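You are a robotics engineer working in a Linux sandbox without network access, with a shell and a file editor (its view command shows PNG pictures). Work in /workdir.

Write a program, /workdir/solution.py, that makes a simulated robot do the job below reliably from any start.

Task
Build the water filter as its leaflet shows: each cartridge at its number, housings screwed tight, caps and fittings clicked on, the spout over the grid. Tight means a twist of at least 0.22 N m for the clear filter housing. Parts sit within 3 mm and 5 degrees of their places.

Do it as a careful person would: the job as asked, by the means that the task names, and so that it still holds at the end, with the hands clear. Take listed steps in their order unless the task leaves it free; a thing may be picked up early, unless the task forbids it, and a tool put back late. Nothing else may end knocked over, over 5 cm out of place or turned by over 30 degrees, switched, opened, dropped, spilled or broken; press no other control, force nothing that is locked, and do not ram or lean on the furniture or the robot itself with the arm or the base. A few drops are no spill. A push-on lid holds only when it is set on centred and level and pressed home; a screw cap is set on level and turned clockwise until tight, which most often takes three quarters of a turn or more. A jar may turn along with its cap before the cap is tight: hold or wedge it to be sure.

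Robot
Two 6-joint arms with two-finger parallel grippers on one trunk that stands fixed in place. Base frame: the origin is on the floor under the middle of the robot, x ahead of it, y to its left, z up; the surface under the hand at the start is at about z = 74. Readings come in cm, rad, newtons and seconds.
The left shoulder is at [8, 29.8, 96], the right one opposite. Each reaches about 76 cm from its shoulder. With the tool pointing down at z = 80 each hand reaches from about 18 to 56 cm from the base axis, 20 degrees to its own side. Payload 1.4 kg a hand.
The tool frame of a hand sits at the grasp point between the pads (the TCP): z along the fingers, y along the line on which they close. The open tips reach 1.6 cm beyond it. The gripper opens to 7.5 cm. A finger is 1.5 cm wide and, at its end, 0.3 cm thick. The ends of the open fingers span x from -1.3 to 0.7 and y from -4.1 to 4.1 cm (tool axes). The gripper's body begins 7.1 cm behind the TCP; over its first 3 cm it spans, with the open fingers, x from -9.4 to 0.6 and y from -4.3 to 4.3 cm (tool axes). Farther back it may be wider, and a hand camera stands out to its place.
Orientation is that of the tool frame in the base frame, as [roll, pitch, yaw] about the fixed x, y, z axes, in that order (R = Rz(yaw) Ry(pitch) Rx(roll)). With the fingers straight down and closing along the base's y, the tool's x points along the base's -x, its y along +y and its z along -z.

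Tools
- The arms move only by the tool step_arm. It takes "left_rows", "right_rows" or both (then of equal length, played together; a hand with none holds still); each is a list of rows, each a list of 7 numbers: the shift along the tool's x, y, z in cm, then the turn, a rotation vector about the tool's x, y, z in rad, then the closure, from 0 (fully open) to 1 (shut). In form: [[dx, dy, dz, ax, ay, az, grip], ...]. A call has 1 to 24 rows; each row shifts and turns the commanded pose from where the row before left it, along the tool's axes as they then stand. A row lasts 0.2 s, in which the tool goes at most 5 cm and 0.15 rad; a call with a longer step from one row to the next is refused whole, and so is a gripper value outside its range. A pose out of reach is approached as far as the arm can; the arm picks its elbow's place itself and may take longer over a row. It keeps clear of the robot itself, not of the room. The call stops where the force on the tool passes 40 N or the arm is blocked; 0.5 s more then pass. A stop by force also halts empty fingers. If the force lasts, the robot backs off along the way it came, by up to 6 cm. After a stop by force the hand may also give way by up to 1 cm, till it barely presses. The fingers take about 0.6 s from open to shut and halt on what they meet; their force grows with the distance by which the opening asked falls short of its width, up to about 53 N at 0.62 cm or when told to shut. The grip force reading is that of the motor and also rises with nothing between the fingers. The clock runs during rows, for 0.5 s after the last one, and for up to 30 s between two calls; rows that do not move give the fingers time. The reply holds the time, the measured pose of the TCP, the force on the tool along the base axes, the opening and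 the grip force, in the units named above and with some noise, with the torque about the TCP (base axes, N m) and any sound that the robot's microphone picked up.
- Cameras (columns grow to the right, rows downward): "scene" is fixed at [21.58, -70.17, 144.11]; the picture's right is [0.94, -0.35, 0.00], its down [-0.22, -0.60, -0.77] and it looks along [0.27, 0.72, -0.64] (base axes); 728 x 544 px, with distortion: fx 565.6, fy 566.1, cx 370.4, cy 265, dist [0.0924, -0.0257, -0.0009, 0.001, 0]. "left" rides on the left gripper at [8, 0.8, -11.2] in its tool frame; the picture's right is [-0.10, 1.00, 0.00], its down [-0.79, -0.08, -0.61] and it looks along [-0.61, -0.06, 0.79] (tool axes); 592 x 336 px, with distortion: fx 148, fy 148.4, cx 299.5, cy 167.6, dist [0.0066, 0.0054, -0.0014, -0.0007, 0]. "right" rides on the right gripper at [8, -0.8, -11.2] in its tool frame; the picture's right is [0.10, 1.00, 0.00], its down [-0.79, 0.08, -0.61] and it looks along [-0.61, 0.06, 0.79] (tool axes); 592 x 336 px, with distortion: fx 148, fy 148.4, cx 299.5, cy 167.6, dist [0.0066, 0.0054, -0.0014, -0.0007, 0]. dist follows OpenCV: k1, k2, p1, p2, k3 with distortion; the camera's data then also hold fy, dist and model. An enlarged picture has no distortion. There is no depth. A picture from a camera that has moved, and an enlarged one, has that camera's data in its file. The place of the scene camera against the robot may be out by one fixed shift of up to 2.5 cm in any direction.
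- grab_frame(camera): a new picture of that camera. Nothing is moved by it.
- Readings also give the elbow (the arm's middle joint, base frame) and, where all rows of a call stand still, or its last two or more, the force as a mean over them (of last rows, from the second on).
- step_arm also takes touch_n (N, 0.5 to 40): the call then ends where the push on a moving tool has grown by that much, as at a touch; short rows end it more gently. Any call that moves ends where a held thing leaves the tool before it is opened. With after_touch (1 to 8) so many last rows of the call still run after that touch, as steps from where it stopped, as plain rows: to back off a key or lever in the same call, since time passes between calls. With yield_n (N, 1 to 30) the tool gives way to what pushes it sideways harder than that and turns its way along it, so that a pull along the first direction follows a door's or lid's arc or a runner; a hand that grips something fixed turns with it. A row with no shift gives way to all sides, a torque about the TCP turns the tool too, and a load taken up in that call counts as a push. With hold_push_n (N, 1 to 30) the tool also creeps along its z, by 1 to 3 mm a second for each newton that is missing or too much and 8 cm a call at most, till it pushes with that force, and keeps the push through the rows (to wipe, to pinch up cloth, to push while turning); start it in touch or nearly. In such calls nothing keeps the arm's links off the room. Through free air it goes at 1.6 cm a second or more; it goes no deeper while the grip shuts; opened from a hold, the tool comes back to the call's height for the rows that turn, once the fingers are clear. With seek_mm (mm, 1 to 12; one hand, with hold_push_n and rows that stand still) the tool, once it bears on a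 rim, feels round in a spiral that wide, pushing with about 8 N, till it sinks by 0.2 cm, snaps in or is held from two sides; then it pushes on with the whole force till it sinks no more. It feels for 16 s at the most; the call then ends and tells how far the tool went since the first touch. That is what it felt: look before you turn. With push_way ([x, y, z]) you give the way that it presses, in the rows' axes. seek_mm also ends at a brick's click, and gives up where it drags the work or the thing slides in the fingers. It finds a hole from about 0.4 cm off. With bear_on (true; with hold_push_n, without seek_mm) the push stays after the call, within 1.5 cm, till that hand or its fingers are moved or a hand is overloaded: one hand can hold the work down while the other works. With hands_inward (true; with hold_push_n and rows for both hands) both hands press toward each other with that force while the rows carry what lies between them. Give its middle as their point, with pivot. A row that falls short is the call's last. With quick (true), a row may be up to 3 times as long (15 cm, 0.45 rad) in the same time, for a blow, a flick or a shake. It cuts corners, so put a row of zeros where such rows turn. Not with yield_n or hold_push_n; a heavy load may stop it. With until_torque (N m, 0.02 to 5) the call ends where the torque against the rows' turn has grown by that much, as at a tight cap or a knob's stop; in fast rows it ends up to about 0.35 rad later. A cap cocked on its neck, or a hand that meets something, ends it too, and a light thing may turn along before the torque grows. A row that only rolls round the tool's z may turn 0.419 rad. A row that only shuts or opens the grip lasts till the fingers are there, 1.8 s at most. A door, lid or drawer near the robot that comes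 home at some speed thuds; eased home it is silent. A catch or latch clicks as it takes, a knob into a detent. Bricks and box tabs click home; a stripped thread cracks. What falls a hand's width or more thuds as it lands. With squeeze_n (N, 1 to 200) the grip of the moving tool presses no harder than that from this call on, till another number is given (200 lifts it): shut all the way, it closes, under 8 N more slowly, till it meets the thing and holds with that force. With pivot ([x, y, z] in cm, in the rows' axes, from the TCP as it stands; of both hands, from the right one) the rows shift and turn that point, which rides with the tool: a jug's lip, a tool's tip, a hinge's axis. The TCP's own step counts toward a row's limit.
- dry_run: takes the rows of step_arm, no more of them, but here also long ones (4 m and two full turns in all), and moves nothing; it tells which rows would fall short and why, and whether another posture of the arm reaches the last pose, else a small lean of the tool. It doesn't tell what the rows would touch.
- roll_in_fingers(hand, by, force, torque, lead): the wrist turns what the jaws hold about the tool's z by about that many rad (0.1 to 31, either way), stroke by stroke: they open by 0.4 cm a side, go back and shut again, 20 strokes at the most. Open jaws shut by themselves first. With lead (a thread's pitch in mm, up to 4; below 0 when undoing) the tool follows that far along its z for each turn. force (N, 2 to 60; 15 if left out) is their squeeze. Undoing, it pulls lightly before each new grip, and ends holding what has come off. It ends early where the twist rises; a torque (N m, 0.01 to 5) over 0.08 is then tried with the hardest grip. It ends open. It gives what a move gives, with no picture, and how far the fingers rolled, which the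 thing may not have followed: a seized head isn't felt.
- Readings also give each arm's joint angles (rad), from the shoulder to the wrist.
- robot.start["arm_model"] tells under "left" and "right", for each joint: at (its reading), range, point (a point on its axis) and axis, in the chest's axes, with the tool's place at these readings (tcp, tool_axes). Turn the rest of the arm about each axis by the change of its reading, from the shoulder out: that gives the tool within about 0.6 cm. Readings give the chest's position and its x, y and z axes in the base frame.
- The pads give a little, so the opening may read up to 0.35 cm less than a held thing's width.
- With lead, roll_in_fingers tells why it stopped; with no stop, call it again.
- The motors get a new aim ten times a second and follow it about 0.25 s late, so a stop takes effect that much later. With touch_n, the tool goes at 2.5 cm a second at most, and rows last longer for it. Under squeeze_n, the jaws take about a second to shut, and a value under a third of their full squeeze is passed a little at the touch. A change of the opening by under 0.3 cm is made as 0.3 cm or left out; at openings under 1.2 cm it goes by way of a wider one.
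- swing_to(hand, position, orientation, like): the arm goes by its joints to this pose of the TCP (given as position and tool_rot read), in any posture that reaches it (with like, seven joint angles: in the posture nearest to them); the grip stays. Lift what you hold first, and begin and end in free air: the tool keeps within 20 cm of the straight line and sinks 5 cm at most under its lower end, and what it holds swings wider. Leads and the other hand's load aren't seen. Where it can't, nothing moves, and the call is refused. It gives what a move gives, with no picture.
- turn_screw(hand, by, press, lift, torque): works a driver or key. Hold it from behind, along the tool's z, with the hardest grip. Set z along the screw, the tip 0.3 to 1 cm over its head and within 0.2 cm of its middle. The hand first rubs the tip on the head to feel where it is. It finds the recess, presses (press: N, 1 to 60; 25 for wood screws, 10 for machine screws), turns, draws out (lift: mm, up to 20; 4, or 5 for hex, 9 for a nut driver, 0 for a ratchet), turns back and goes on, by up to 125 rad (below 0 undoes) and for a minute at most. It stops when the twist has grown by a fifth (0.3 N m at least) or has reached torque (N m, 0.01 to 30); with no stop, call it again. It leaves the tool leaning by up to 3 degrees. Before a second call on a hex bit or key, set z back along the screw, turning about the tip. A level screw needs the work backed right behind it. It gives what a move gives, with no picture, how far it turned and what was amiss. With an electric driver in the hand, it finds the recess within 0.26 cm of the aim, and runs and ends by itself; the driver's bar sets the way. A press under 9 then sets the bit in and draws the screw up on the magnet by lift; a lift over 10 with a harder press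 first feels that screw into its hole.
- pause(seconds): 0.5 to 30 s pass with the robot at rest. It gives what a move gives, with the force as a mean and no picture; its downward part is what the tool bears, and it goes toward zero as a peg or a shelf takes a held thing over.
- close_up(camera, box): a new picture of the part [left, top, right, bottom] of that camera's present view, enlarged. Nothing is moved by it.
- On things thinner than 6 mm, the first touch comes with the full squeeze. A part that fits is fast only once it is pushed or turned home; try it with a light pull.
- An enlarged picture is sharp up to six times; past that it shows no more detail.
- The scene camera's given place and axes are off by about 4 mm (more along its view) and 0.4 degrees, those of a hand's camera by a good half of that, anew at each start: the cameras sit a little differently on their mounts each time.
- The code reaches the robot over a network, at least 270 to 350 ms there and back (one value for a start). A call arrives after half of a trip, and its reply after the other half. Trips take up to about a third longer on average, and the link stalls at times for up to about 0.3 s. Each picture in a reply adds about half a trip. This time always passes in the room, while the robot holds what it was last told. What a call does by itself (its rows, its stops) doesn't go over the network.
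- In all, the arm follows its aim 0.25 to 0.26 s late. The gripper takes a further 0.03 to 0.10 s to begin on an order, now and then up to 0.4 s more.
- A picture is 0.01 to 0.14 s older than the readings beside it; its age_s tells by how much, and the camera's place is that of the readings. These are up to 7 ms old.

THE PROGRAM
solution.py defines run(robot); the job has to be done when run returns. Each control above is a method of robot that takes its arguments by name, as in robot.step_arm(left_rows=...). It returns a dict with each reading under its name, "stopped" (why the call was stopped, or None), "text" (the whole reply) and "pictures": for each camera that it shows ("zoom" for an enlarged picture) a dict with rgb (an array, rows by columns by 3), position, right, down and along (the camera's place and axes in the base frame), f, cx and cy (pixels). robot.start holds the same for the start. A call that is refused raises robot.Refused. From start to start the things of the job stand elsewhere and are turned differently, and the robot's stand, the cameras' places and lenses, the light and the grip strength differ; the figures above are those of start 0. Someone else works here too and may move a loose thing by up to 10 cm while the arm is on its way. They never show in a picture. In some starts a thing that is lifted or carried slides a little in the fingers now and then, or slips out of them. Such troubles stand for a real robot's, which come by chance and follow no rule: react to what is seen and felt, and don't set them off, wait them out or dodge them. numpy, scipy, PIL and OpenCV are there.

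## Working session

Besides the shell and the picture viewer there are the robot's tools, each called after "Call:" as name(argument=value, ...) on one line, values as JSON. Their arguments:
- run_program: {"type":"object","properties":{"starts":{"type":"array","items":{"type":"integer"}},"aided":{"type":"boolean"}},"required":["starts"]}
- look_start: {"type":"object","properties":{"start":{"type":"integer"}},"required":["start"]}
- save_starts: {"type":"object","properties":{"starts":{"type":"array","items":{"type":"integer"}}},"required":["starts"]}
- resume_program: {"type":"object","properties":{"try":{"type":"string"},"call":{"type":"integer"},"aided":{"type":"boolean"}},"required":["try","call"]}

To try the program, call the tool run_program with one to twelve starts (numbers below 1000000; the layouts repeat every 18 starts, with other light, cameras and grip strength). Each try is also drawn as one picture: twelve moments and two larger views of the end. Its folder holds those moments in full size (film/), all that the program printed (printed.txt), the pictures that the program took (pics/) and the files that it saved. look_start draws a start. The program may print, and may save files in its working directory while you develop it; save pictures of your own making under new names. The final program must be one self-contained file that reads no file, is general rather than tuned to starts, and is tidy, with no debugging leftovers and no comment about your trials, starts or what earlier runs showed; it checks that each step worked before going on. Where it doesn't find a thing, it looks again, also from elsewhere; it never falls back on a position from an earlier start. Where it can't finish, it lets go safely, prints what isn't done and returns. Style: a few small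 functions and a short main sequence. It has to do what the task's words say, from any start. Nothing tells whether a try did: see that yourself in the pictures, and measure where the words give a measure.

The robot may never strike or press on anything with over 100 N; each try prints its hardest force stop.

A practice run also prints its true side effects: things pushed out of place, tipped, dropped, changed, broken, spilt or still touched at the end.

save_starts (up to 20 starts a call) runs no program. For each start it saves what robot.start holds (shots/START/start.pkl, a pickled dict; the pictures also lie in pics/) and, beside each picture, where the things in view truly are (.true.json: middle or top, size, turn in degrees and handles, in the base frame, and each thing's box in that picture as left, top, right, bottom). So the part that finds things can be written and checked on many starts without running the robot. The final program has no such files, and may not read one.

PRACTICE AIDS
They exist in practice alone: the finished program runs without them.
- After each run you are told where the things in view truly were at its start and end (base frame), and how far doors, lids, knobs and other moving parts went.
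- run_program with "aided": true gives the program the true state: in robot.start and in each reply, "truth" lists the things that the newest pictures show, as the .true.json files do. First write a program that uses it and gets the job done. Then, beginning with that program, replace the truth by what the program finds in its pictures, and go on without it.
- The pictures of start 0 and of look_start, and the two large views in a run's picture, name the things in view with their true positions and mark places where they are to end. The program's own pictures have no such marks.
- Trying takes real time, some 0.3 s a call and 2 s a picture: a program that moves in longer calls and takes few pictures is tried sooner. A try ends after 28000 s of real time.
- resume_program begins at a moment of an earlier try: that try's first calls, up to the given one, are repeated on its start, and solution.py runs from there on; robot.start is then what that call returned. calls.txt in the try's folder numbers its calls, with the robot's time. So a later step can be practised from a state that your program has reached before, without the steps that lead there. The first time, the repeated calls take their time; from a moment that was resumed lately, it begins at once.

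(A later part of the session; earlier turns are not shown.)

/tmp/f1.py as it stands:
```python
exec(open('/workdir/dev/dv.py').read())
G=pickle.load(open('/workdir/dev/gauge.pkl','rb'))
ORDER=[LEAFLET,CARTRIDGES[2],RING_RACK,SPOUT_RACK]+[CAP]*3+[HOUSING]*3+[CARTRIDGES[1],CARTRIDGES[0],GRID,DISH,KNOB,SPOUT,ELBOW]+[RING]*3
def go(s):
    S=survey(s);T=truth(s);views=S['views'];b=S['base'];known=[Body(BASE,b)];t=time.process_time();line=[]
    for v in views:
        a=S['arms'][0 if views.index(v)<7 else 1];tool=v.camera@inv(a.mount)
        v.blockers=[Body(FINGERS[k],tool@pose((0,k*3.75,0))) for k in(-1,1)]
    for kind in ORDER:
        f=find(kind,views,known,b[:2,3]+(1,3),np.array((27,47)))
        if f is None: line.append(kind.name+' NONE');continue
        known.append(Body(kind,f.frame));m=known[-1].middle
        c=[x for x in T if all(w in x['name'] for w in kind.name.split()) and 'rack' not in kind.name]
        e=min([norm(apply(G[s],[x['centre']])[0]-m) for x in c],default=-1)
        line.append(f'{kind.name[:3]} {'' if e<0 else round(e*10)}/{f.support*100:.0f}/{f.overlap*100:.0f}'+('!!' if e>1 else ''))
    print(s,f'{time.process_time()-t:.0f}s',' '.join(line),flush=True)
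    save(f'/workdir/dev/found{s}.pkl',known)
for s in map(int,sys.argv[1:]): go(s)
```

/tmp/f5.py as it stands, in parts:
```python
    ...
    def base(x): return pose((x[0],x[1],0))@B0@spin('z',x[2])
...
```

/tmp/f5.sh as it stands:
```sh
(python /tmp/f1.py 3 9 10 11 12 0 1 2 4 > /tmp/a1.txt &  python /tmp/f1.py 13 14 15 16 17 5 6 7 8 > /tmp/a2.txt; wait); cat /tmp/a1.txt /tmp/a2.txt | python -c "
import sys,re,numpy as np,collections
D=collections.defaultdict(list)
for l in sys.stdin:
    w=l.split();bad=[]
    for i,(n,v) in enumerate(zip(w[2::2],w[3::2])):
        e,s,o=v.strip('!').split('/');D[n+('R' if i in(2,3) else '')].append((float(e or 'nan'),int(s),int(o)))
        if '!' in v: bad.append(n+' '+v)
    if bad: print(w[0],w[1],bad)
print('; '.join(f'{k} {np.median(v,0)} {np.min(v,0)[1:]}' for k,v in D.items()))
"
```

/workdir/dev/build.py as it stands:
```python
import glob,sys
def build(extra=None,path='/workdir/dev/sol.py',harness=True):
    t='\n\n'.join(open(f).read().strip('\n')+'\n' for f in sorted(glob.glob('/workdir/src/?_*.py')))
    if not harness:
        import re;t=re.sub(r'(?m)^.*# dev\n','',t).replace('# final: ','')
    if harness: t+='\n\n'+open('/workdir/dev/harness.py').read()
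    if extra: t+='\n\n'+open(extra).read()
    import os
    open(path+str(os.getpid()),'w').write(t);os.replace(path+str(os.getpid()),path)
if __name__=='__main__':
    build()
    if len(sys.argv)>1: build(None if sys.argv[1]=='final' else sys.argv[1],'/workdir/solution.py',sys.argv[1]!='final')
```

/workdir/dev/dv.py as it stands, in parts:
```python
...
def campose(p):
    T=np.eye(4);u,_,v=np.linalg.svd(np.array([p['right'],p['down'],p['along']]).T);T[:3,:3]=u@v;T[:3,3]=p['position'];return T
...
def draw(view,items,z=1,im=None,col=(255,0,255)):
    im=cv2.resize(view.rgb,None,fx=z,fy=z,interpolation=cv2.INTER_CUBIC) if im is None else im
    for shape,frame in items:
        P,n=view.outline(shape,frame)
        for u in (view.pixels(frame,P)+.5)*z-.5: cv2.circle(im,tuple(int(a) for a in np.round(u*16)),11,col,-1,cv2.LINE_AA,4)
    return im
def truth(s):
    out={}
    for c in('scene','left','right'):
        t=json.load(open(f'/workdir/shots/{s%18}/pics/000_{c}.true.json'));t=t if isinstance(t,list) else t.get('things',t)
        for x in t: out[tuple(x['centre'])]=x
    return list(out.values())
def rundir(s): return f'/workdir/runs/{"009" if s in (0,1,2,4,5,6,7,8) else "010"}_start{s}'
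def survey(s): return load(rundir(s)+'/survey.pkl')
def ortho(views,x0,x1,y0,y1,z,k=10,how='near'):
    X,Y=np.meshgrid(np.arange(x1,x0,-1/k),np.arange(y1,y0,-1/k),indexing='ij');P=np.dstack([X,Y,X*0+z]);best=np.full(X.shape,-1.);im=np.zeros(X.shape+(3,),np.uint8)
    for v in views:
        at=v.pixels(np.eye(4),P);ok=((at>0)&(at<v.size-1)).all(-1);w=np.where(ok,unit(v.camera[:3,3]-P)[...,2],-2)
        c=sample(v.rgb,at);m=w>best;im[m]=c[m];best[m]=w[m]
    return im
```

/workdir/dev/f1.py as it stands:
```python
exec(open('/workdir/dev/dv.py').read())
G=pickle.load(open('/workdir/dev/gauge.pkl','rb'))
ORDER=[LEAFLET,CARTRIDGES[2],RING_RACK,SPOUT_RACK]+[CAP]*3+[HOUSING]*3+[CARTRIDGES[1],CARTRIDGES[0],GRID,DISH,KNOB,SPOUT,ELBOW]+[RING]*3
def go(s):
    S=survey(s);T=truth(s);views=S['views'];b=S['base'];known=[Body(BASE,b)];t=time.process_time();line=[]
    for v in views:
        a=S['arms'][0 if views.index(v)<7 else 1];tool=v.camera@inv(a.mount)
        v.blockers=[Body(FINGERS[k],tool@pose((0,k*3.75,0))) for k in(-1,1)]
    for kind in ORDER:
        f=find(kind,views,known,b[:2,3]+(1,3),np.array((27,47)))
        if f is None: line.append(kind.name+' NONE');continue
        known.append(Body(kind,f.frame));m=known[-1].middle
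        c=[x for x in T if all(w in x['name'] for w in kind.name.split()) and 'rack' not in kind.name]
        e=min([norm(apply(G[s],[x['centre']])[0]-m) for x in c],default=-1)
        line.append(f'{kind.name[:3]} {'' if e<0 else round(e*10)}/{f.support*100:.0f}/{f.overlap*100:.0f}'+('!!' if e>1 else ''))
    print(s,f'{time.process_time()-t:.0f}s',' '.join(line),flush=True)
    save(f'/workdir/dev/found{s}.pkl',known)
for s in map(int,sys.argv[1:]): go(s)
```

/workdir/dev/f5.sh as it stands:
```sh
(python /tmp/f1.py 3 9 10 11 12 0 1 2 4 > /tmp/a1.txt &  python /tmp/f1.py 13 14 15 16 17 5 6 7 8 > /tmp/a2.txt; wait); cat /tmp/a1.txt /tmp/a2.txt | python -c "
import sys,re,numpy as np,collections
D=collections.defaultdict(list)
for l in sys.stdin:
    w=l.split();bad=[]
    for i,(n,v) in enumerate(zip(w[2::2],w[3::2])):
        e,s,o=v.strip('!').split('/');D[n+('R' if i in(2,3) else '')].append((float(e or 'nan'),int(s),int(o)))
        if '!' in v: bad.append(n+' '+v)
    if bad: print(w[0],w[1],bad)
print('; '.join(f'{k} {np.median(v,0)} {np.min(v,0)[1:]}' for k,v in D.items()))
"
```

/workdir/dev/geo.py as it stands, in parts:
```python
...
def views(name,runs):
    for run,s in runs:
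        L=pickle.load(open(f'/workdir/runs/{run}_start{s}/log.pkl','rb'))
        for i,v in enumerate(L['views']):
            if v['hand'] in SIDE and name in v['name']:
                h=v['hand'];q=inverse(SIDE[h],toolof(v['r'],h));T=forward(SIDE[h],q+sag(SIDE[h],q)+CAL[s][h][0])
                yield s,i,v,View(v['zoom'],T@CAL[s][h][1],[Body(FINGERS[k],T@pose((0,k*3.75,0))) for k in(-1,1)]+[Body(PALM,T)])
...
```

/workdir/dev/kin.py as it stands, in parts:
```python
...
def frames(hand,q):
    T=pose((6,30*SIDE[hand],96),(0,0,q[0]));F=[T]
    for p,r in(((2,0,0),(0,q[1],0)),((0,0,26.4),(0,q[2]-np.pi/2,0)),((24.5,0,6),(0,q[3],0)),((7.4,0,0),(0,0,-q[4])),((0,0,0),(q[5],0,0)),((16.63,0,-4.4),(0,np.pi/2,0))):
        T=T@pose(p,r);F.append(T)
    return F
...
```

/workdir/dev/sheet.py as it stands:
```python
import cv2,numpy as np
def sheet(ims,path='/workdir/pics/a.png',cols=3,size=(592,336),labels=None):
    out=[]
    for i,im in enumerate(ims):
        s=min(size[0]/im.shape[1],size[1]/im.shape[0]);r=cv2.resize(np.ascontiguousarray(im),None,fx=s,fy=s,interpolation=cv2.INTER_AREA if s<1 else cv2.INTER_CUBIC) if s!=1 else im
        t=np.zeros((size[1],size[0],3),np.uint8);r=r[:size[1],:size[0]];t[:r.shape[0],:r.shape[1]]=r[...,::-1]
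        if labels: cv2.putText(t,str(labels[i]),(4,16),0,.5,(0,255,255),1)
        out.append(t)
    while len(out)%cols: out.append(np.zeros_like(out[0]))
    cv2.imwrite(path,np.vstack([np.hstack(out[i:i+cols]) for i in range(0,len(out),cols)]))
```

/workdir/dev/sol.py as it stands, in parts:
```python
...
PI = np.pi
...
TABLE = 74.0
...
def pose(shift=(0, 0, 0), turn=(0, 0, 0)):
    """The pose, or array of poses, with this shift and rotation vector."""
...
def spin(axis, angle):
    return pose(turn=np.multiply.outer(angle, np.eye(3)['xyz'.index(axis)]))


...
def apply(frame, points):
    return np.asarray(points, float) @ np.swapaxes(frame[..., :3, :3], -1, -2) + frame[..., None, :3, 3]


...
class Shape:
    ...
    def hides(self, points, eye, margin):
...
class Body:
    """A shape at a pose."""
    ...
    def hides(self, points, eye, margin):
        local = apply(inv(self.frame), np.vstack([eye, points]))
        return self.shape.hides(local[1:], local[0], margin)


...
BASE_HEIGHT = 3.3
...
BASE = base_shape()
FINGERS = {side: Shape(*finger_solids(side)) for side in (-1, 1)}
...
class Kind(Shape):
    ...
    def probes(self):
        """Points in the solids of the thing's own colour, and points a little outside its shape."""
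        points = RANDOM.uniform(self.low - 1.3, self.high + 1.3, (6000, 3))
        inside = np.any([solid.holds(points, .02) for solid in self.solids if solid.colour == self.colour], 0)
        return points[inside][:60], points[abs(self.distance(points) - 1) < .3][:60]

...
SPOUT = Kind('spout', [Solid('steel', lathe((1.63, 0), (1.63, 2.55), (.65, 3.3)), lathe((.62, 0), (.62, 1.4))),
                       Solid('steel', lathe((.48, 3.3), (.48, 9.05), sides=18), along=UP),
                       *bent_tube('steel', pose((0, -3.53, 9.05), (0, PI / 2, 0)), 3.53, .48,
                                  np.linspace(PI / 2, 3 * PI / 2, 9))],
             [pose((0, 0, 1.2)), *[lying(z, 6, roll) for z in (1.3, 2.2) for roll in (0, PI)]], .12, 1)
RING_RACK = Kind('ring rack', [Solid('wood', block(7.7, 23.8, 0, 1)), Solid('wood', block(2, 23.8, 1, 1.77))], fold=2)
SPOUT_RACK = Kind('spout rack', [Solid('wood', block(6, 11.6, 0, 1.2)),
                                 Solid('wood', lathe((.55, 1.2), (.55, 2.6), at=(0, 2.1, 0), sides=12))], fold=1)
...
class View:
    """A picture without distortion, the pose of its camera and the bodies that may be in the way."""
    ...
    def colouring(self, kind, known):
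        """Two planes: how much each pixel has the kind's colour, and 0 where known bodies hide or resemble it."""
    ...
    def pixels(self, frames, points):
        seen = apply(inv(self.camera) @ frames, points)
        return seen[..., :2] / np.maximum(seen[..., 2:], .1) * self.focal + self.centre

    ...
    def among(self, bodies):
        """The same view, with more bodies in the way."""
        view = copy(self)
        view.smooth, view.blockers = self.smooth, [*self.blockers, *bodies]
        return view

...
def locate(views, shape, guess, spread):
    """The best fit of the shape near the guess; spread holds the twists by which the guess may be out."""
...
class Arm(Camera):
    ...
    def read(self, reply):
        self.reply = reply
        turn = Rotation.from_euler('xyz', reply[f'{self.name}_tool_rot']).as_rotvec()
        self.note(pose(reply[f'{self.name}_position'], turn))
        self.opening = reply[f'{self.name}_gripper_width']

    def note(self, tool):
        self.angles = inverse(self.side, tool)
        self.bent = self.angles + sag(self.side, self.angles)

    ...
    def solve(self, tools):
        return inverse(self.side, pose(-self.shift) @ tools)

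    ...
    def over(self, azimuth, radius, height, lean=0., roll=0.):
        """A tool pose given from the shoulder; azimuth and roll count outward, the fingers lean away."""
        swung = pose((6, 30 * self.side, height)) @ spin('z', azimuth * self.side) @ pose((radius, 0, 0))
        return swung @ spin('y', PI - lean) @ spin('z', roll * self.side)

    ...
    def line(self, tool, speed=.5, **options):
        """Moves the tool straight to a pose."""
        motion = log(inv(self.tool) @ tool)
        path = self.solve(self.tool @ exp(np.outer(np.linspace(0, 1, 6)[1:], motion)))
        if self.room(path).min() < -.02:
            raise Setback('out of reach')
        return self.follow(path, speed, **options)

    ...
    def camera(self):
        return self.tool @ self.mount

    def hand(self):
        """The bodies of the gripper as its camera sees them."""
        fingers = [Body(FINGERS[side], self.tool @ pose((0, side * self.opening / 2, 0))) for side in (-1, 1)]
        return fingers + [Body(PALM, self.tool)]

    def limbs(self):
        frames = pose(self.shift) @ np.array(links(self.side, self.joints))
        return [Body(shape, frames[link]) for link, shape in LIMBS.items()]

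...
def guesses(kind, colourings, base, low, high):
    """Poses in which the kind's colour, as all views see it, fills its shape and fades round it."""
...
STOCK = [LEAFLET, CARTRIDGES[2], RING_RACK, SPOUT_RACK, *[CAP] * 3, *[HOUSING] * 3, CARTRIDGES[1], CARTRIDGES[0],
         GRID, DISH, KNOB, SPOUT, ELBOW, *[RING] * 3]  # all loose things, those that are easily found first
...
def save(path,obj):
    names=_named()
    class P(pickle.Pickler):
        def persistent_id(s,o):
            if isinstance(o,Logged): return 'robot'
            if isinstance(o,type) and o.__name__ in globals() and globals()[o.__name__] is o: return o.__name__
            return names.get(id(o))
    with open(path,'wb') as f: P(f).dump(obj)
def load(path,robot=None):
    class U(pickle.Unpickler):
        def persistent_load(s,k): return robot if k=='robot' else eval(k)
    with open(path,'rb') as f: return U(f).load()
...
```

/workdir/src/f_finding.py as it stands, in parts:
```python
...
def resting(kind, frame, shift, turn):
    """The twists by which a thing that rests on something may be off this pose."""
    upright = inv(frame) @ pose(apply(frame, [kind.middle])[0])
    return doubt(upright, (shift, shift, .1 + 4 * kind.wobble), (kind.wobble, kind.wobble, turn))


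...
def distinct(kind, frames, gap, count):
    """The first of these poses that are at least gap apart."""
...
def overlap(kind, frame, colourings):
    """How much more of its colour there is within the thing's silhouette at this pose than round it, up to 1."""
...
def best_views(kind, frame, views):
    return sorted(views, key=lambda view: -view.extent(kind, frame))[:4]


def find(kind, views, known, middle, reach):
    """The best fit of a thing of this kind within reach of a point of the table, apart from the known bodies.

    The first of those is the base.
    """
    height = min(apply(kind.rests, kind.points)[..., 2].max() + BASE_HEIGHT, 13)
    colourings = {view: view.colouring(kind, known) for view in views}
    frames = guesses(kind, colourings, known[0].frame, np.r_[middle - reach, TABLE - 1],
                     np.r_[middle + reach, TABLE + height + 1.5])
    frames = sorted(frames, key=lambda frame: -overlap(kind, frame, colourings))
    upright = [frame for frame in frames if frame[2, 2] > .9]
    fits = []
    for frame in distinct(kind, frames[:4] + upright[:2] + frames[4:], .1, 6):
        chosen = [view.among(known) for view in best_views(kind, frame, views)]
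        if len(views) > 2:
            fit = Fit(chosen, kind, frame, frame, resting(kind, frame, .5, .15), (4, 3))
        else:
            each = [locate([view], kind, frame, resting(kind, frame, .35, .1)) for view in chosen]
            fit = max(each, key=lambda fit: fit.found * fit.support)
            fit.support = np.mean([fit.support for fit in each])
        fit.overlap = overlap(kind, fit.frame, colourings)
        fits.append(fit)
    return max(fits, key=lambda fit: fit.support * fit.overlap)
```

View /workdir/pics/a.png

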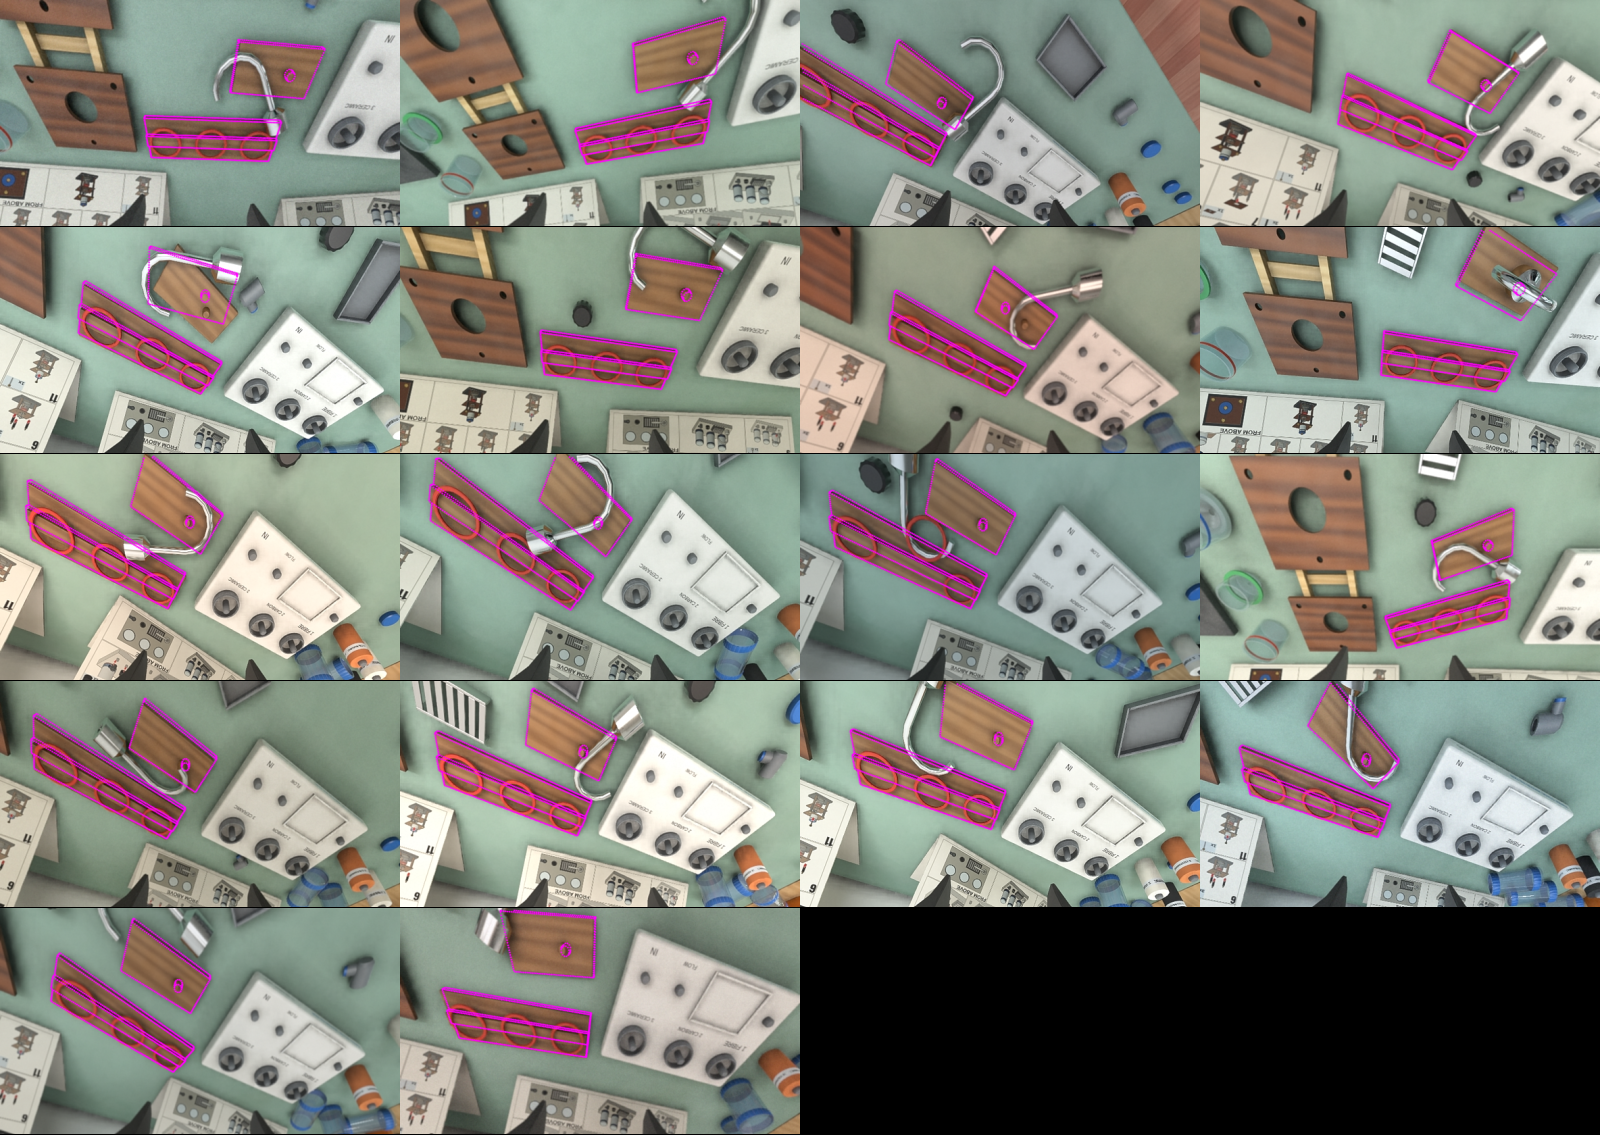

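```bash
cd /workdir; ls runs/026_start5/pics | head -60 | tr '\n' ' '; cat runs/026_start5/pics/$(ls runs/026_start5/pics | grep json | sed -n 22p); head -c 600 runs/026_start5/calls.txt; sed -n 5,28p runs/026_start5/trace.txt
```

```text
000_left.json 000_left.png 000_right.json 000_right.png 000_scene.json 000_scene.png 011_zoom.json 011_zoom.png 012_zoom.json 012_zoom.png 013_zoom.json 013_zoom.png 014_zoom.json 014_zoom.png 017_zoom.json 017_zoom.png 020_zoom.json 020_zoom.png 023_zoom.json 023_zoom.png 025_zoom.json 025_zoom.png 029_zoom.json 029_zoom.png 035_zoom.json 035_zoom.png 036_zoom.json 036_zoom.png 037_zoom.json 037_zoom.png 038_zoom.json 038_zoom.png 041_zoom.json 041_zoom.png 043_zoom.json 043_zoom.png 048_zoom.json 048_zoom.png 051_zoom.json 051_zoom.png 053_zoom.json 053_zoom.png 056_zoom.json 056_zoom.png 057_zoom.json 057_zoom.png 058_zoom.json 058_zoom.png 059_zoom.json 059_zoom.png 060_zoom.json 060_zoom.png 063_zoom.json 063_zoom.png 065_zoom.json 065_zoom.png 067_zoom.json 067_zoom.png 070_zoom.json 070_zoom.png {"position": [11.11, -93.49, 174.08], "right": [0.9691, -0.2466, 0.0], "down": [-0.1709, -0.6715, -0.721], "along": [0.1778, 0.6987, -0.6929], "f": 740.3, "cx": 370.5, "cy": 264.2, "age_s": 0.095}1 0.9 s step_arm
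2 3.2 s step_arm
3 4.3 s step_arm
4 7.3 s step_arm
5 12.0 s step_arm
6 17.5 s step_arm
7 22.8 s step_arm
8 23.1 s close_up
9 23.8 s close_up
10 24.4 s close_up
11 25.5 s close_up
12 29.9 s step_arm
13 30.2 s close_up
14 35.0 s step_arm
15 35.4 s close_up
16 40.1 s step_arm
17 40.4 s close_up
18 43.8 s step_arm
19 44.1 s close_up
20 48.4 s step_arm
21 51.9 s step_arm
22 52.2 s close_up
23 58.4 s step_arm
24 62.4 s step_arm
25 67.9 s step_arm
26 68.3 s close_up
27 68.9 s close_up
28 69.5 s close_up
29 70.5 s close_up
30 74.9 s step_arm
31 75.2 s close_up
32 79.5 s step_arm
33 80  find base #3  sup 0.12 n 155 d [-37.   -8.7  42. ] mm tilt 4.7
  find base #4  sup 0.06 n 83 d [-12.5   5.2  22.4] mm tilt 8.0
  find base #5  sup 0.09 n 125 d [49.3  1.  -4.4] mm tilt 6.1
  stock leaflet [68. -5. 88.] up 1.0 0.72 0.61
  stock orange cartridge [36. 20. 79.] up 1.0 0.65 0.6
  stock ring rack [ 41. -15.  75.] up 1.0 0.25 0.49
  stock spout rack [ 54. -29.  75.] up 1.0 0.39 0.37
  stock cap [29. 36. 74.] up 1.0 0.86 0.7
  stock cap [32. 26. 74.] up 1.0 0.79 0.71
  stock cap [25. 26. 75.] up 1.0 0.59 0.53
  stock housing [57. 25. 77.] up -0.01 0.54 0.58
  stock housing [46. 25. 80.] up 1.0 0.47 0.43
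  stock housing [58. 38. 76.] up 0.01 0.39 0.49
  stock black cartridge [46. 36. 79.] up 1.0 0.76 0.62
  stock white cartridge [26. 20. 79.] up 1.0 0.73 0.65
  stock grid [ 26. -37.  75.] up 1.0 0.51 0.26
  stock dish [ 25. -25.  75.] up 1.0 0.53 0.64
  stock knob [ 44. -34.  75.] up 1.0 0.81 0.62
  stock spout [ 32. -20.  76.] up -0.17 0.38 0.54
  stock elbow [27. -0. 75.] up -0.01 0.55 0.61
  stock ring [ 52. -29.  76.] up 1.0 0.78 0.68
  stock ring [ 52. -21.  76.] up 1.0 0.78 0.66
  stock ring [ 52. -37.  76.] up 1.0 0.79 0.64
== 0 ring 0 c 75 t 153.7
```

```bash
cd /workdir && python - <<'E'
import re
p='src/f_finding.py';t=open(p).read()
old=t[t.index("    fits = []\n    for frame in distinct(kind, frames[:4]"):]
new='''
    def fitted(frame):
        chosen = [view.among(known) for view in best_views(kind, frame, views)]
        spread = resting(kind, frame, .3 + kind.radius / 25, .1)
        each = [locate(some, kind, frame, spread) for some in ([chosen] if len(views) > 2 else zip(chosen))]
        fit = max(each, key=lambda fit: fit.found * fit.support)
        fit.support, fit.overlap = np.mean([fit.support for fit in each]), overlap(kind, fit.frame, colourings)
        return fit

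    fits = [fitted(frame) for frame in distinct(kind, frames[:4] + upright[:2] + frames[4:], .1, 6)]
    best = max(fits, key=lambda fit: fit.support * fit.overlap)
    middle = pose(Body(kind, best.frame).middle)
    turned = fitted(middle @ spin('z', PI) @ inv(middle) @ best.frame)
    return max(best, turned, key=lambda fit: fit.support * fit.overlap)
'''
open(p,'w').write(t.replace(old,new))
t=open('dev/dv.py').read()
t=t.replace("def survey(s): return load(rundir(s)+'/survey.pkl')",'''def survey(s):
    if isinstance(s,int):
        S=load(rundir(s)+'/survey.pkl')
        for i,v in enumerate(S['views']):
            tool=v.camera@inv(S['arms'][i>6].mount);v.blockers=[Body(FINGERS[k],tool@pose((0,k*3.75,0))) for k in(-1,1)]
        return S
    import glob
    d='/workdir/runs/'+s;f=sorted(glob.glob(d+'/state*.pkl'),key=lambda f:int(f.split('state')[-1][:-4]))[0];b,n,_=load(f)
    k=sum(1 for l in open(d+'/calls.txt') if 'close_up' in l and int(l.split()[0])<=n);fs=sorted(glob.glob(d+'/pics/*_zoom.json'),key=lambda f:int(f.split('/')[-1].split('_')[0]))[k-14:k];views=[]
    for i,f in enumerate(fs):
        p=json.load(open(f));p['rgb']=cv2.imread(f[:-4]+'png')[...,::-1].copy();a=b.arms[i>6];a.note(campose(p)@inv(a.stated_mount));a.opening=7.5;views.append(View(p,a.camera,a.hand()))
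    return dict(arms=b.arms,base=b.base.frame,views=views)''')
open('dev/dv.py','w').write(t)
open('dev/f1.py','w').write('''exec(open('/workdir/dev/dv.py').read())
def go(s):
    S=survey(s);T=truth(s if isinstance(s,int) else int(s.split('start')[1]));views=S['views'];b=S['base'];known=[Body(BASE,b)];t=time.process_time();line=[];E=[]
    for kind in STOCK:
        f=find(kind,views,known,b[:2,3]+(1,3),np.array((27,47)))
        known.append(Body(kind,f.frame));m=known[-1].middle
        c=[np.array(x['centre'])-m for x in T if all(w in x['name'] for w in kind.name.split()) and 'rack' not in kind.name]
        E.append((kind,f,m,min(c,key=norm) if c else None))
    good=[(m,e) for _,_,m,e in E if e is not None and norm(e)<3];A=np.array([np.r_[m[:2],1] for m,e in good]);X=np.linalg.lstsq(A,np.array([e for m,e in good]),rcond=None)[0]
    for kind,f,m,e in E:
        e=-1 if e is None else norm(e-np.r_[m[:2],1]@X)
        line.append(f"{kind.name[:3]} {'' if e<0 else round(e*10)}/{f.support*100:.0f}/{f.overlap*100:.0f}"+('!!' if e>1 or f.support<.4 else ''))
    print(s,f'{time.process_time()-t:.0f}s',' '.join(line),flush=True)
    save(f'/workdir/dev/found{s}.pkl',known)
for s in sys.argv[1:]: go(int(s) if s.isdigit() else s)
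''')
t=open('dev/f5.sh').read().replace('/tmp/f1.py','/workdir/dev/f1.py').replace('1 2 4 >','1 2 4 026_start5 026_start0 >').replace('6 7 8 >','6 7 8 026_start2 026_start17 >');open('dev/f5.sh','w').write(t)
E
cd dev; time bash f5.sh
```

```text
Still running in the background as job /tmp/bash_jobs.1000/1fe92c57d501 (pid 5546).
```

```bash
cat /tmp/bash_jobs.1000/1fe92c57d501/stdout /tmp/bash_jobs.1000/1fe92c57d501/stderr; grep -h 026 /tmp/a1.txt /tmp/a2.txt; cat > /tmp/q4.py <<'E'
exec(open('/workdir/dev/dv.py').read())
S=survey(0);arms=S['arms']
for az,roll in((.6,-.4),(.9,-1),(1.2,-1.5),(1.5,-1.8)):
    out=[]
    for s in range(18):
        eye=np.array(pickle.load(open(f'/workdir/shots/{s}/start.pkl','rb'))['pictures']['scene']['position']);b=survey(s)['base'] if 0 else load(f'/workdir/dev/found{s}.pkl')[0].frame
        P=apply(b,[(x,y,0) for x in(-8,-4,0,4,8) for y in range(-12,13,4)]);hid=np.zeros(len(P),bool)
        for a in arms:
            a.bent=a.solve(a.over(az,22,102,.15,roll))-a.offsets
            for body in a.hand()+a.limbs(): hid|=body.hides(P,eye,1.5)
        out.append(int(hid.mean()*100))
    print(az,out,a.joints,a.tool[:3,3],View(a.lens,a.camera).pixels(b,[(0,0,0)]))
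E
python /tmp/q4.py
```

```text
1 70s ['rin /27/39!!', 'spo 59/59/63!!']
2 69s ['rin /26/32!!']
14 73s ['spo 69/36/41!!']
15 65s ['spo 69/40/38!!']
lea [nan 74. 54.] [49. 38.]; ora [ 1.5 75.  60. ] [58. 49.]; rinR [nan 66. 59.] [26. 32.]; spoR [ nan 63.5 68. ] [51. 47.]; cap [ 1. 76. 70.] [60. 55.]; hou [ 2. 56. 49.] [46. 33.]; bla [ 2.  76.5 64. ] [57. 56.]; whi [ 1. 77. 65.] [58. 52.]; gri [ 3.  74.  52.5] [62. 34.]; dis [ 2.  64.5 65. ] [55. 54.]; kno [ 2. 72. 61.] [58. 44.]; spo [ 3.  54.5 60. ] [36. 38.]; elb [ nan 62.  61.5] [48. 55.]; rin [ 2.  69.5 64. ] [57. 49.]

real	13m6.782s
user	25m8.904s
sys	0m25.503s
026_start5 81s lea /78/64 ora 1/68/60 rin /75/61 spo /65/72 cap 1/88/69 cap 1/79/72 cap 1/60/55 hou 3/55/58 hou 7/49/51 hou 1/51/44 bla 3/76/63 whi 2/74/65 gri 3/84/50 dis 3/64/65 kno 1/83/63 spo 7/57/61 elb /57/61 rin 2/78/68 rin 4/78/66 rin 1/79/65
026_start0 69s lea /75/58 ora 0/78/63 rin /70/59 spo /64/68 cap 1/82/72 cap 3/83/71 cap 1/79/70 hou 2/57/57 hou 1/56/51 hou 1/56/47 bla 2/77/65 whi 0/78/65 gri 1/74/55 dis 4/64/63 kno 1/77/60 spo 1/60/66 elb /64/64 rin 2/73/65 rin 2/71/65 rin 3/71/64
026_start2 82s lea /73/64 ora 1/72/62 rin /65/61 spo /62/70 cap 1/90/73 cap 1/90/73 cap 1/72/73 hou 2/57/53 hou 1/56/50 hou 1/54/45 bla 0/76/66 whi 1/78/66 gri 2/73/55 dis 1/72/69 kno 1/72/64 spo 3/55/66 elb /56/62 rin 1/72/65 rin 1/69/65 rin 2/71/62
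026_start17 68s lea /49/48 ora 1/79/64 rin /59/61 spo /68/71 cap 2/91/71 cap 1/73/66 cap 2/68/70 hou 1/54/43 hou 1/54/50 hou 1/55/46 bla 3/81/64 whi 0/78/66 gri 3/68/42 dis 2/68/65 kno 2/71/60 spo 4/54/52 elb /57/59 rin 1/68/63 rin 1/66/63 rin 1/63/61
0.6 [100, 100, 57, 25, 0, 100, 97, 20, 65, 97, 11, 0, 80, 0, 80, 0, 48, 0] [-0.677 -0.155  1.796  1.351 -0.011  0.324] [ 24.157 -42.422 102.   ] [[542.138 -35.903]]
0.9 [0, 0, 0, 54, 0, 37, 65, 0, 0, 100, 0, 0, 17, 0, 2, 0, 0, 0] [-1.067 -0.208  1.849  1.352 -0.025  0.835] [ 19.675 -47.233 102.   ] [[  820.533 -2105.526]]
1.2 [0, 0, 0, 100, 0, 2, 22, 0, 0, 100, 0, 0, 0, 0, 0, 0, 0, 0] [-1.411 -0.281  1.916  1.36  -0.031  1.291] [ 13.972 -50.505 102.   ] [[ -9269.29  -19587.267]]
1.5 [0, 0, 0, 100, 0, 0, 0, 0, 0, 14, 0, 0, 0, 0, 0, 0, 0, 0] [-1.716 -0.333  1.959  1.369 -0.032  1.586] [  7.556 -51.945 102.   ] [[-623.467 -539.889]]
```

```bash
cd /workdir/dev; sed -i 's/((.6,-.4),(.9,-1),(1.2,-1.5),(1.5,-1.8))/((.3,.7),(.6,1),(.9,1.3),(1.2,1.6),(1.5,1.9))/' /tmp/q4.py; python /tmp/q4.py; cat > /tmp/q5.py <<'E'
exec(open('/workdir/dev/dv.py').read())
ims=[]
for s in (1,2,14,15):
    F=load(f'/workdir/dev/found{s}.pkl');S=survey(s);sel=[p for p in F if p.shape in(RING_RACK,SPOUT_RACK,SPOUT)]
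    for v in best_views(SPOUT,sel[-1].frame,S['views'])[:2]: ims.append(draw(v,[(p.shape,p.frame) for p in sel]))
    print([x['centre'] for x in truth(s) if 'spout' in x['name']],sel[-1].middle)
sheet(ims,cols=3,size=(533,302))
E
python /tmp/q5.py
```

```text
0.3 [94, 100, 60, 22, 0, 100, 74, 8, 94, 100, 5, 34, 42, 17, 85, 0, 71, 0] [-0.187 -0.18   1.821  1.351  0.017 -0.588] [ 27.017 -36.501 102.   ] [[357.659 179.857]]
0.6 [88, 100, 54, 31, 0, 100, 85, 17, 88, 100, 8, 11, 62, 2, 80, 0, 60, 0] [-0.44  -0.21   1.851  1.353  0.024 -0.842] [ 24.157 -42.422 102.   ] [[367.334 196.281]]
0.9 [80, 88, 31, 65, 0, 94, 82, 8, 45, 100, 0, 0, 51, 0, 57, 0, 20, 0] [-0.702 -0.249  1.888  1.356  0.029 -1.104] [ 19.675 -47.233 102.   ] [[369.893 213.365]]
1.2 [2, 0, 0, 100, 0, 45, 57, 0, 2, 100, 0, 0, 8, 0, 5, 0, 0, 0] [-0.977 -0.296  1.929  1.362  0.033 -1.38 ] [ 13.972 -50.505 102.   ] [[366.25  229.338]]
1.5 [0, 0, 0, 100, 0, 0, 11, 0, 0, 100, 0, 0, 0, 0, 0, 0, 0, 0] [-1.269 -0.347  1.97   1.372  0.034 -1.672] [  7.556 -51.945 102.   ] [[357.713 243.057]]
[[40.4, -26.6, 75.2]] [ 45.076 -21.465  74.508]
[[47.1, -11.3, 75.9]] [ 47.449 -11.687  74.883]
[[46.8, -22.0, 75.5]] [ 44.422 -23.697  81.151]
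[[48.3, -21.1, 75.7]] [ 45.541 -21.518  81.437]
```

View /workdir/pics/a.png

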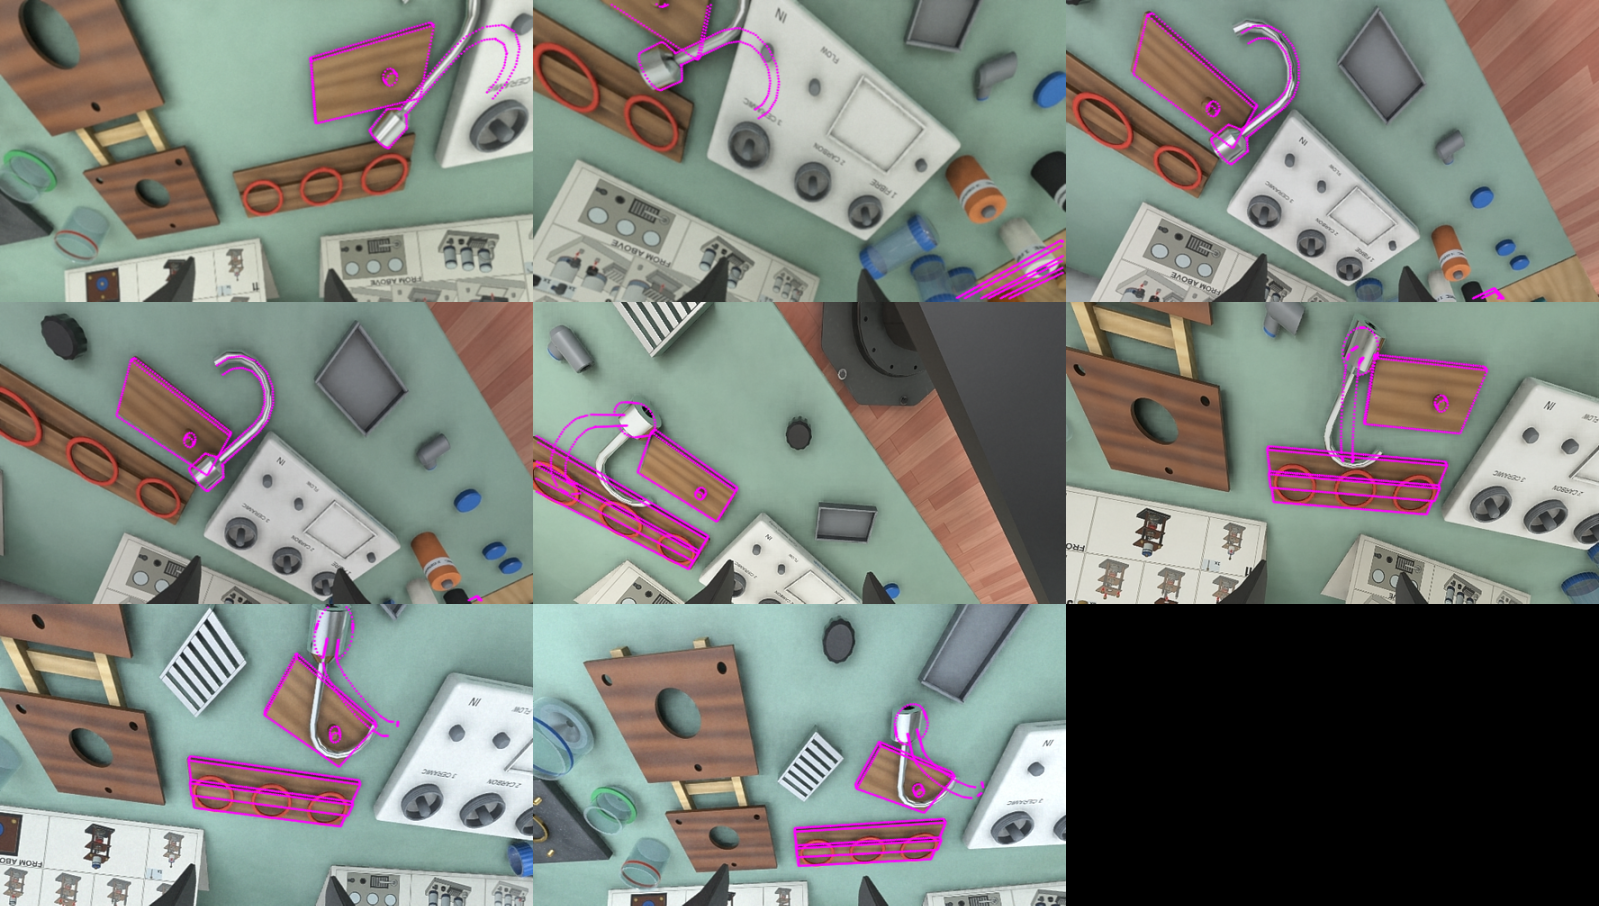

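```bash
cd /workdir/dev; cat > /tmp/q6.py <<'E'
exec(open('/workdir/dev/dv.py').read())
for s,kind in ((1,RING_RACK),(2,RING_RACK),(14,SPOUT),(15,SPOUT),(1,SPOUT)):
    F=load(f'/workdir/dev/found{s}.pkl');S=survey(s);known=F[:[p.shape for p in F].index(kind)];views=S['views'];b=S['base'];middle=b[:2,3]+(1,3);reach=np.array((27,47))
    height = min(apply(kind.rests, kind.points)[..., 2].max() + BASE_HEIGHT, 13)
    C={v:v.colouring(kind,known) for v in views};t=time.process_time()
    fr=guesses(kind,C,b,np.r_[middle-reach,TABLE-1],np.r_[middle+reach,TABLE+height+1.5]);t1=time.process_time();ov=[overlap(kind,f,C) for f in fr]
    print(s,kind.name,round(t1-t,1),round(time.process_time()-t1,1),len(kind.probes[0]),len(kind.probes[1]))
    for i in np.argsort(ov)[::-1][:9]: print('  ',i,Body(kind,fr[i]).middle.round(1),fr[i][:3,1].round(1),fr[i][:3,2].round(1),round(ov[i],2))
E
python /tmp/q6.py
```

```text
1 ring rack 0.7 0.0 60 60
   13 [ 53.4 -28.4  74.5] [ 0.1  1.  -0. ] [0. 0. 1.] 0.37
   7 [ 52.  -31.3  74.9] [-0.3  1.   0. ] [0. 0. 1.] 0.37
   6 [53.2 38.6 74.8] [ 1.  0. -0.] [0. 0. 1.] 0.35
   2 [ 45.8 -35.4  74.8] [-0.6  0.8 -0. ] [-0. -0.  1.] 0.33
   5 [55.6 38.5 74.6] [-1. -0.  0.] [0. 0. 1.] 0.32
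   9 [45.7 38.  74.8] [1.  0.1 0. ] [-0.  0.  1.] 0.32
   3 [50.2 38.2 74.6] [-1.  -0.1  0. ] [0. 0. 1.] 0.31
   12 [ 51.7 -40.2  74.8] [-0.2  1.   0. ] [ 0. -0.  1.] 0.3
   8 [43.  38.  74.7] [ 1.   0.1 -0. ] [0. 0. 1.] 0.25
2 ring rack 0.5 0.0 60 60
   12 [57.8 51.4 74.9] [ 1. -0. -0.] [ 0. -0.  1.] 0.35
   3 [60.7 51.3 74.7] [-1.  0.  0.] [0. 0. 1.] 0.33
   10 [ 60.1 -19.8  74.9] [-0.3  1.   0. ] [0. 0. 1.] 0.33
   2 [61.  51.4 74.4] [-1. -0.  0.] [0. 0. 1.] 0.32
   7 [65.9 51.5 74.7] [ 1.  0. -0.] [ 0. -0.  1.] 0.31
   1 [ 55.2 -19.7  74.4] [-0.6  0.8  0. ] [ 0. -0.  1.] 0.29
   6 [ 59.4 -20.8  74.8] [-0.2  1.   0. ] [ 0. -0.  1.] 0.26
   13 [ 56.  -24.4  74.7] [ 0.5 -0.9 -0. ] [ 0. -0.  1.] 0.21
   8 [48.  51.7 74.8] [-1. -0. -0.] [-0. -0.  1.] 0.19
14 spout 1.9 0.3 60 60
   0 [ 47.8 -22.   75.5] [-0.3 -1.  -0.1] [ 0.9 -0.3 -0.2] 0.57
   1 [ 47.2 -21.6  76. ] [-0.2 -1.   0.1] [ 1.  -0.2 -0.1] 0.56
   2 [ 47.3 -21.5  75.7] [-0.1 -1.   0.1] [ 1.  -0.1 -0.1] 0.52
   9 [ 47.9 -22.8  75. ] [-0.6  0.8  0. ] [ 0.8  0.6 -0.1] 0.47
   15 [ 40.6 -23.1  81.3] [ 0.8 -0.5 -0.2] [ 0.1 -0.2  1. ] 0.46
   6 [ 47.7 -22.7  75.5] [-0.7  0.8 -0.1] [ 0.8  0.6 -0.1] 0.46
   19 [ 44.3 -23.8  81.1] [-0.9  0.4 -0.2] [-0.1  0.1  1. ] 0.43
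   12 [ 42.8 -22.1  82. ] [-0.8 -0.5 -0.3] [-0.3 -0.   0.9] 0.42
   3 [ 47.2 -21.2  75.5] [-0.1 -1.  -0.1] [ 1.  -0.1 -0.1] 0.41
15 spout 1.9 0.3 60 60
   1 [ 49.2 -20.4  76.2] [ 0.2 -1.  -0. ] [ 1.   0.2 -0. ] 0.56
   0 [ 49.1 -20.4  76.1] [ 0.2 -1.  -0.1] [ 1.   0.2 -0.1] 0.55
   22 [ 50.3 -26.   76.2] [-0.1  1.  -0.1] [1.  0.1 0. ] 0.48
   2 [ 49.6 -21.5  76.1] [-0.8  0.5 -0. ] [ 0.5  0.8 -0. ] 0.46
   16 [ 41.3 -23.7  81.4] [ 0.8 -0.6 -0. ] [-0.2 -0.2  1. ] 0.44
   26 [ 42.  -19.2  77. ] [-0.5 -0.8 -0.1] [-0.8  0.5  0.2] 0.44
   6 [ 41.8 -26.6  81.4] [0.6 0.7 0.2] [-0.1 -0.1  1. ] 0.42
   9 [ 41.9 -22.9  80.7] [ 0.6 -0.8 -0.1] [-0.2 -0.2  1. ] 0.4
   3 [ 49.2 -21.1  76.4] [-0.9  0.5 -0.2] [ 0.5  0.9 -0.1] 0.4
1 spout 1.8 0.3 60 60
   9 [ 44.6 -21.9  76.4] [-0.6 -0.8 -0.1] [-0.8  0.6 -0. ] 0.57
   15 [ 45.5 -22.1  75.5] [-0.6 -0.8  0.1] [-0.7  0.6  0.2] 0.55
   2 [ 41.1 -25.9  75.6] [ 0.6  0.8 -0.2] [-0.8  0.6 -0.1] 0.54
   1 [ 41.1 -25.7  75.2] [0.6 0.8 0.2] [-0.8  0.6  0.1] 0.54
   0 [ 41.2 -26.   75.2] [0.6 0.8 0.3] [-0.8  0.6  0.1] 0.54
   12 [ 46.9 -32.7  74.9] [ 0.7  0.5 -0.5] [ 0.4 -0.9 -0.3] 0.5
   17 [ 41.5 -24.8  75.9] [ 0.1 -1.  -0.1] [-1.  -0.1 -0.3] 0.49
   23 [ 52.4 -28.2  74.8] [-0.6 -0.8  0.2] [ 0.8 -0.6 -0.1] 0.49
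   14 [ 41.2 -25.4  76.2] [ 0.2 -1.  -0. ] [-1.  -0.2 -0. ] 0.47
```

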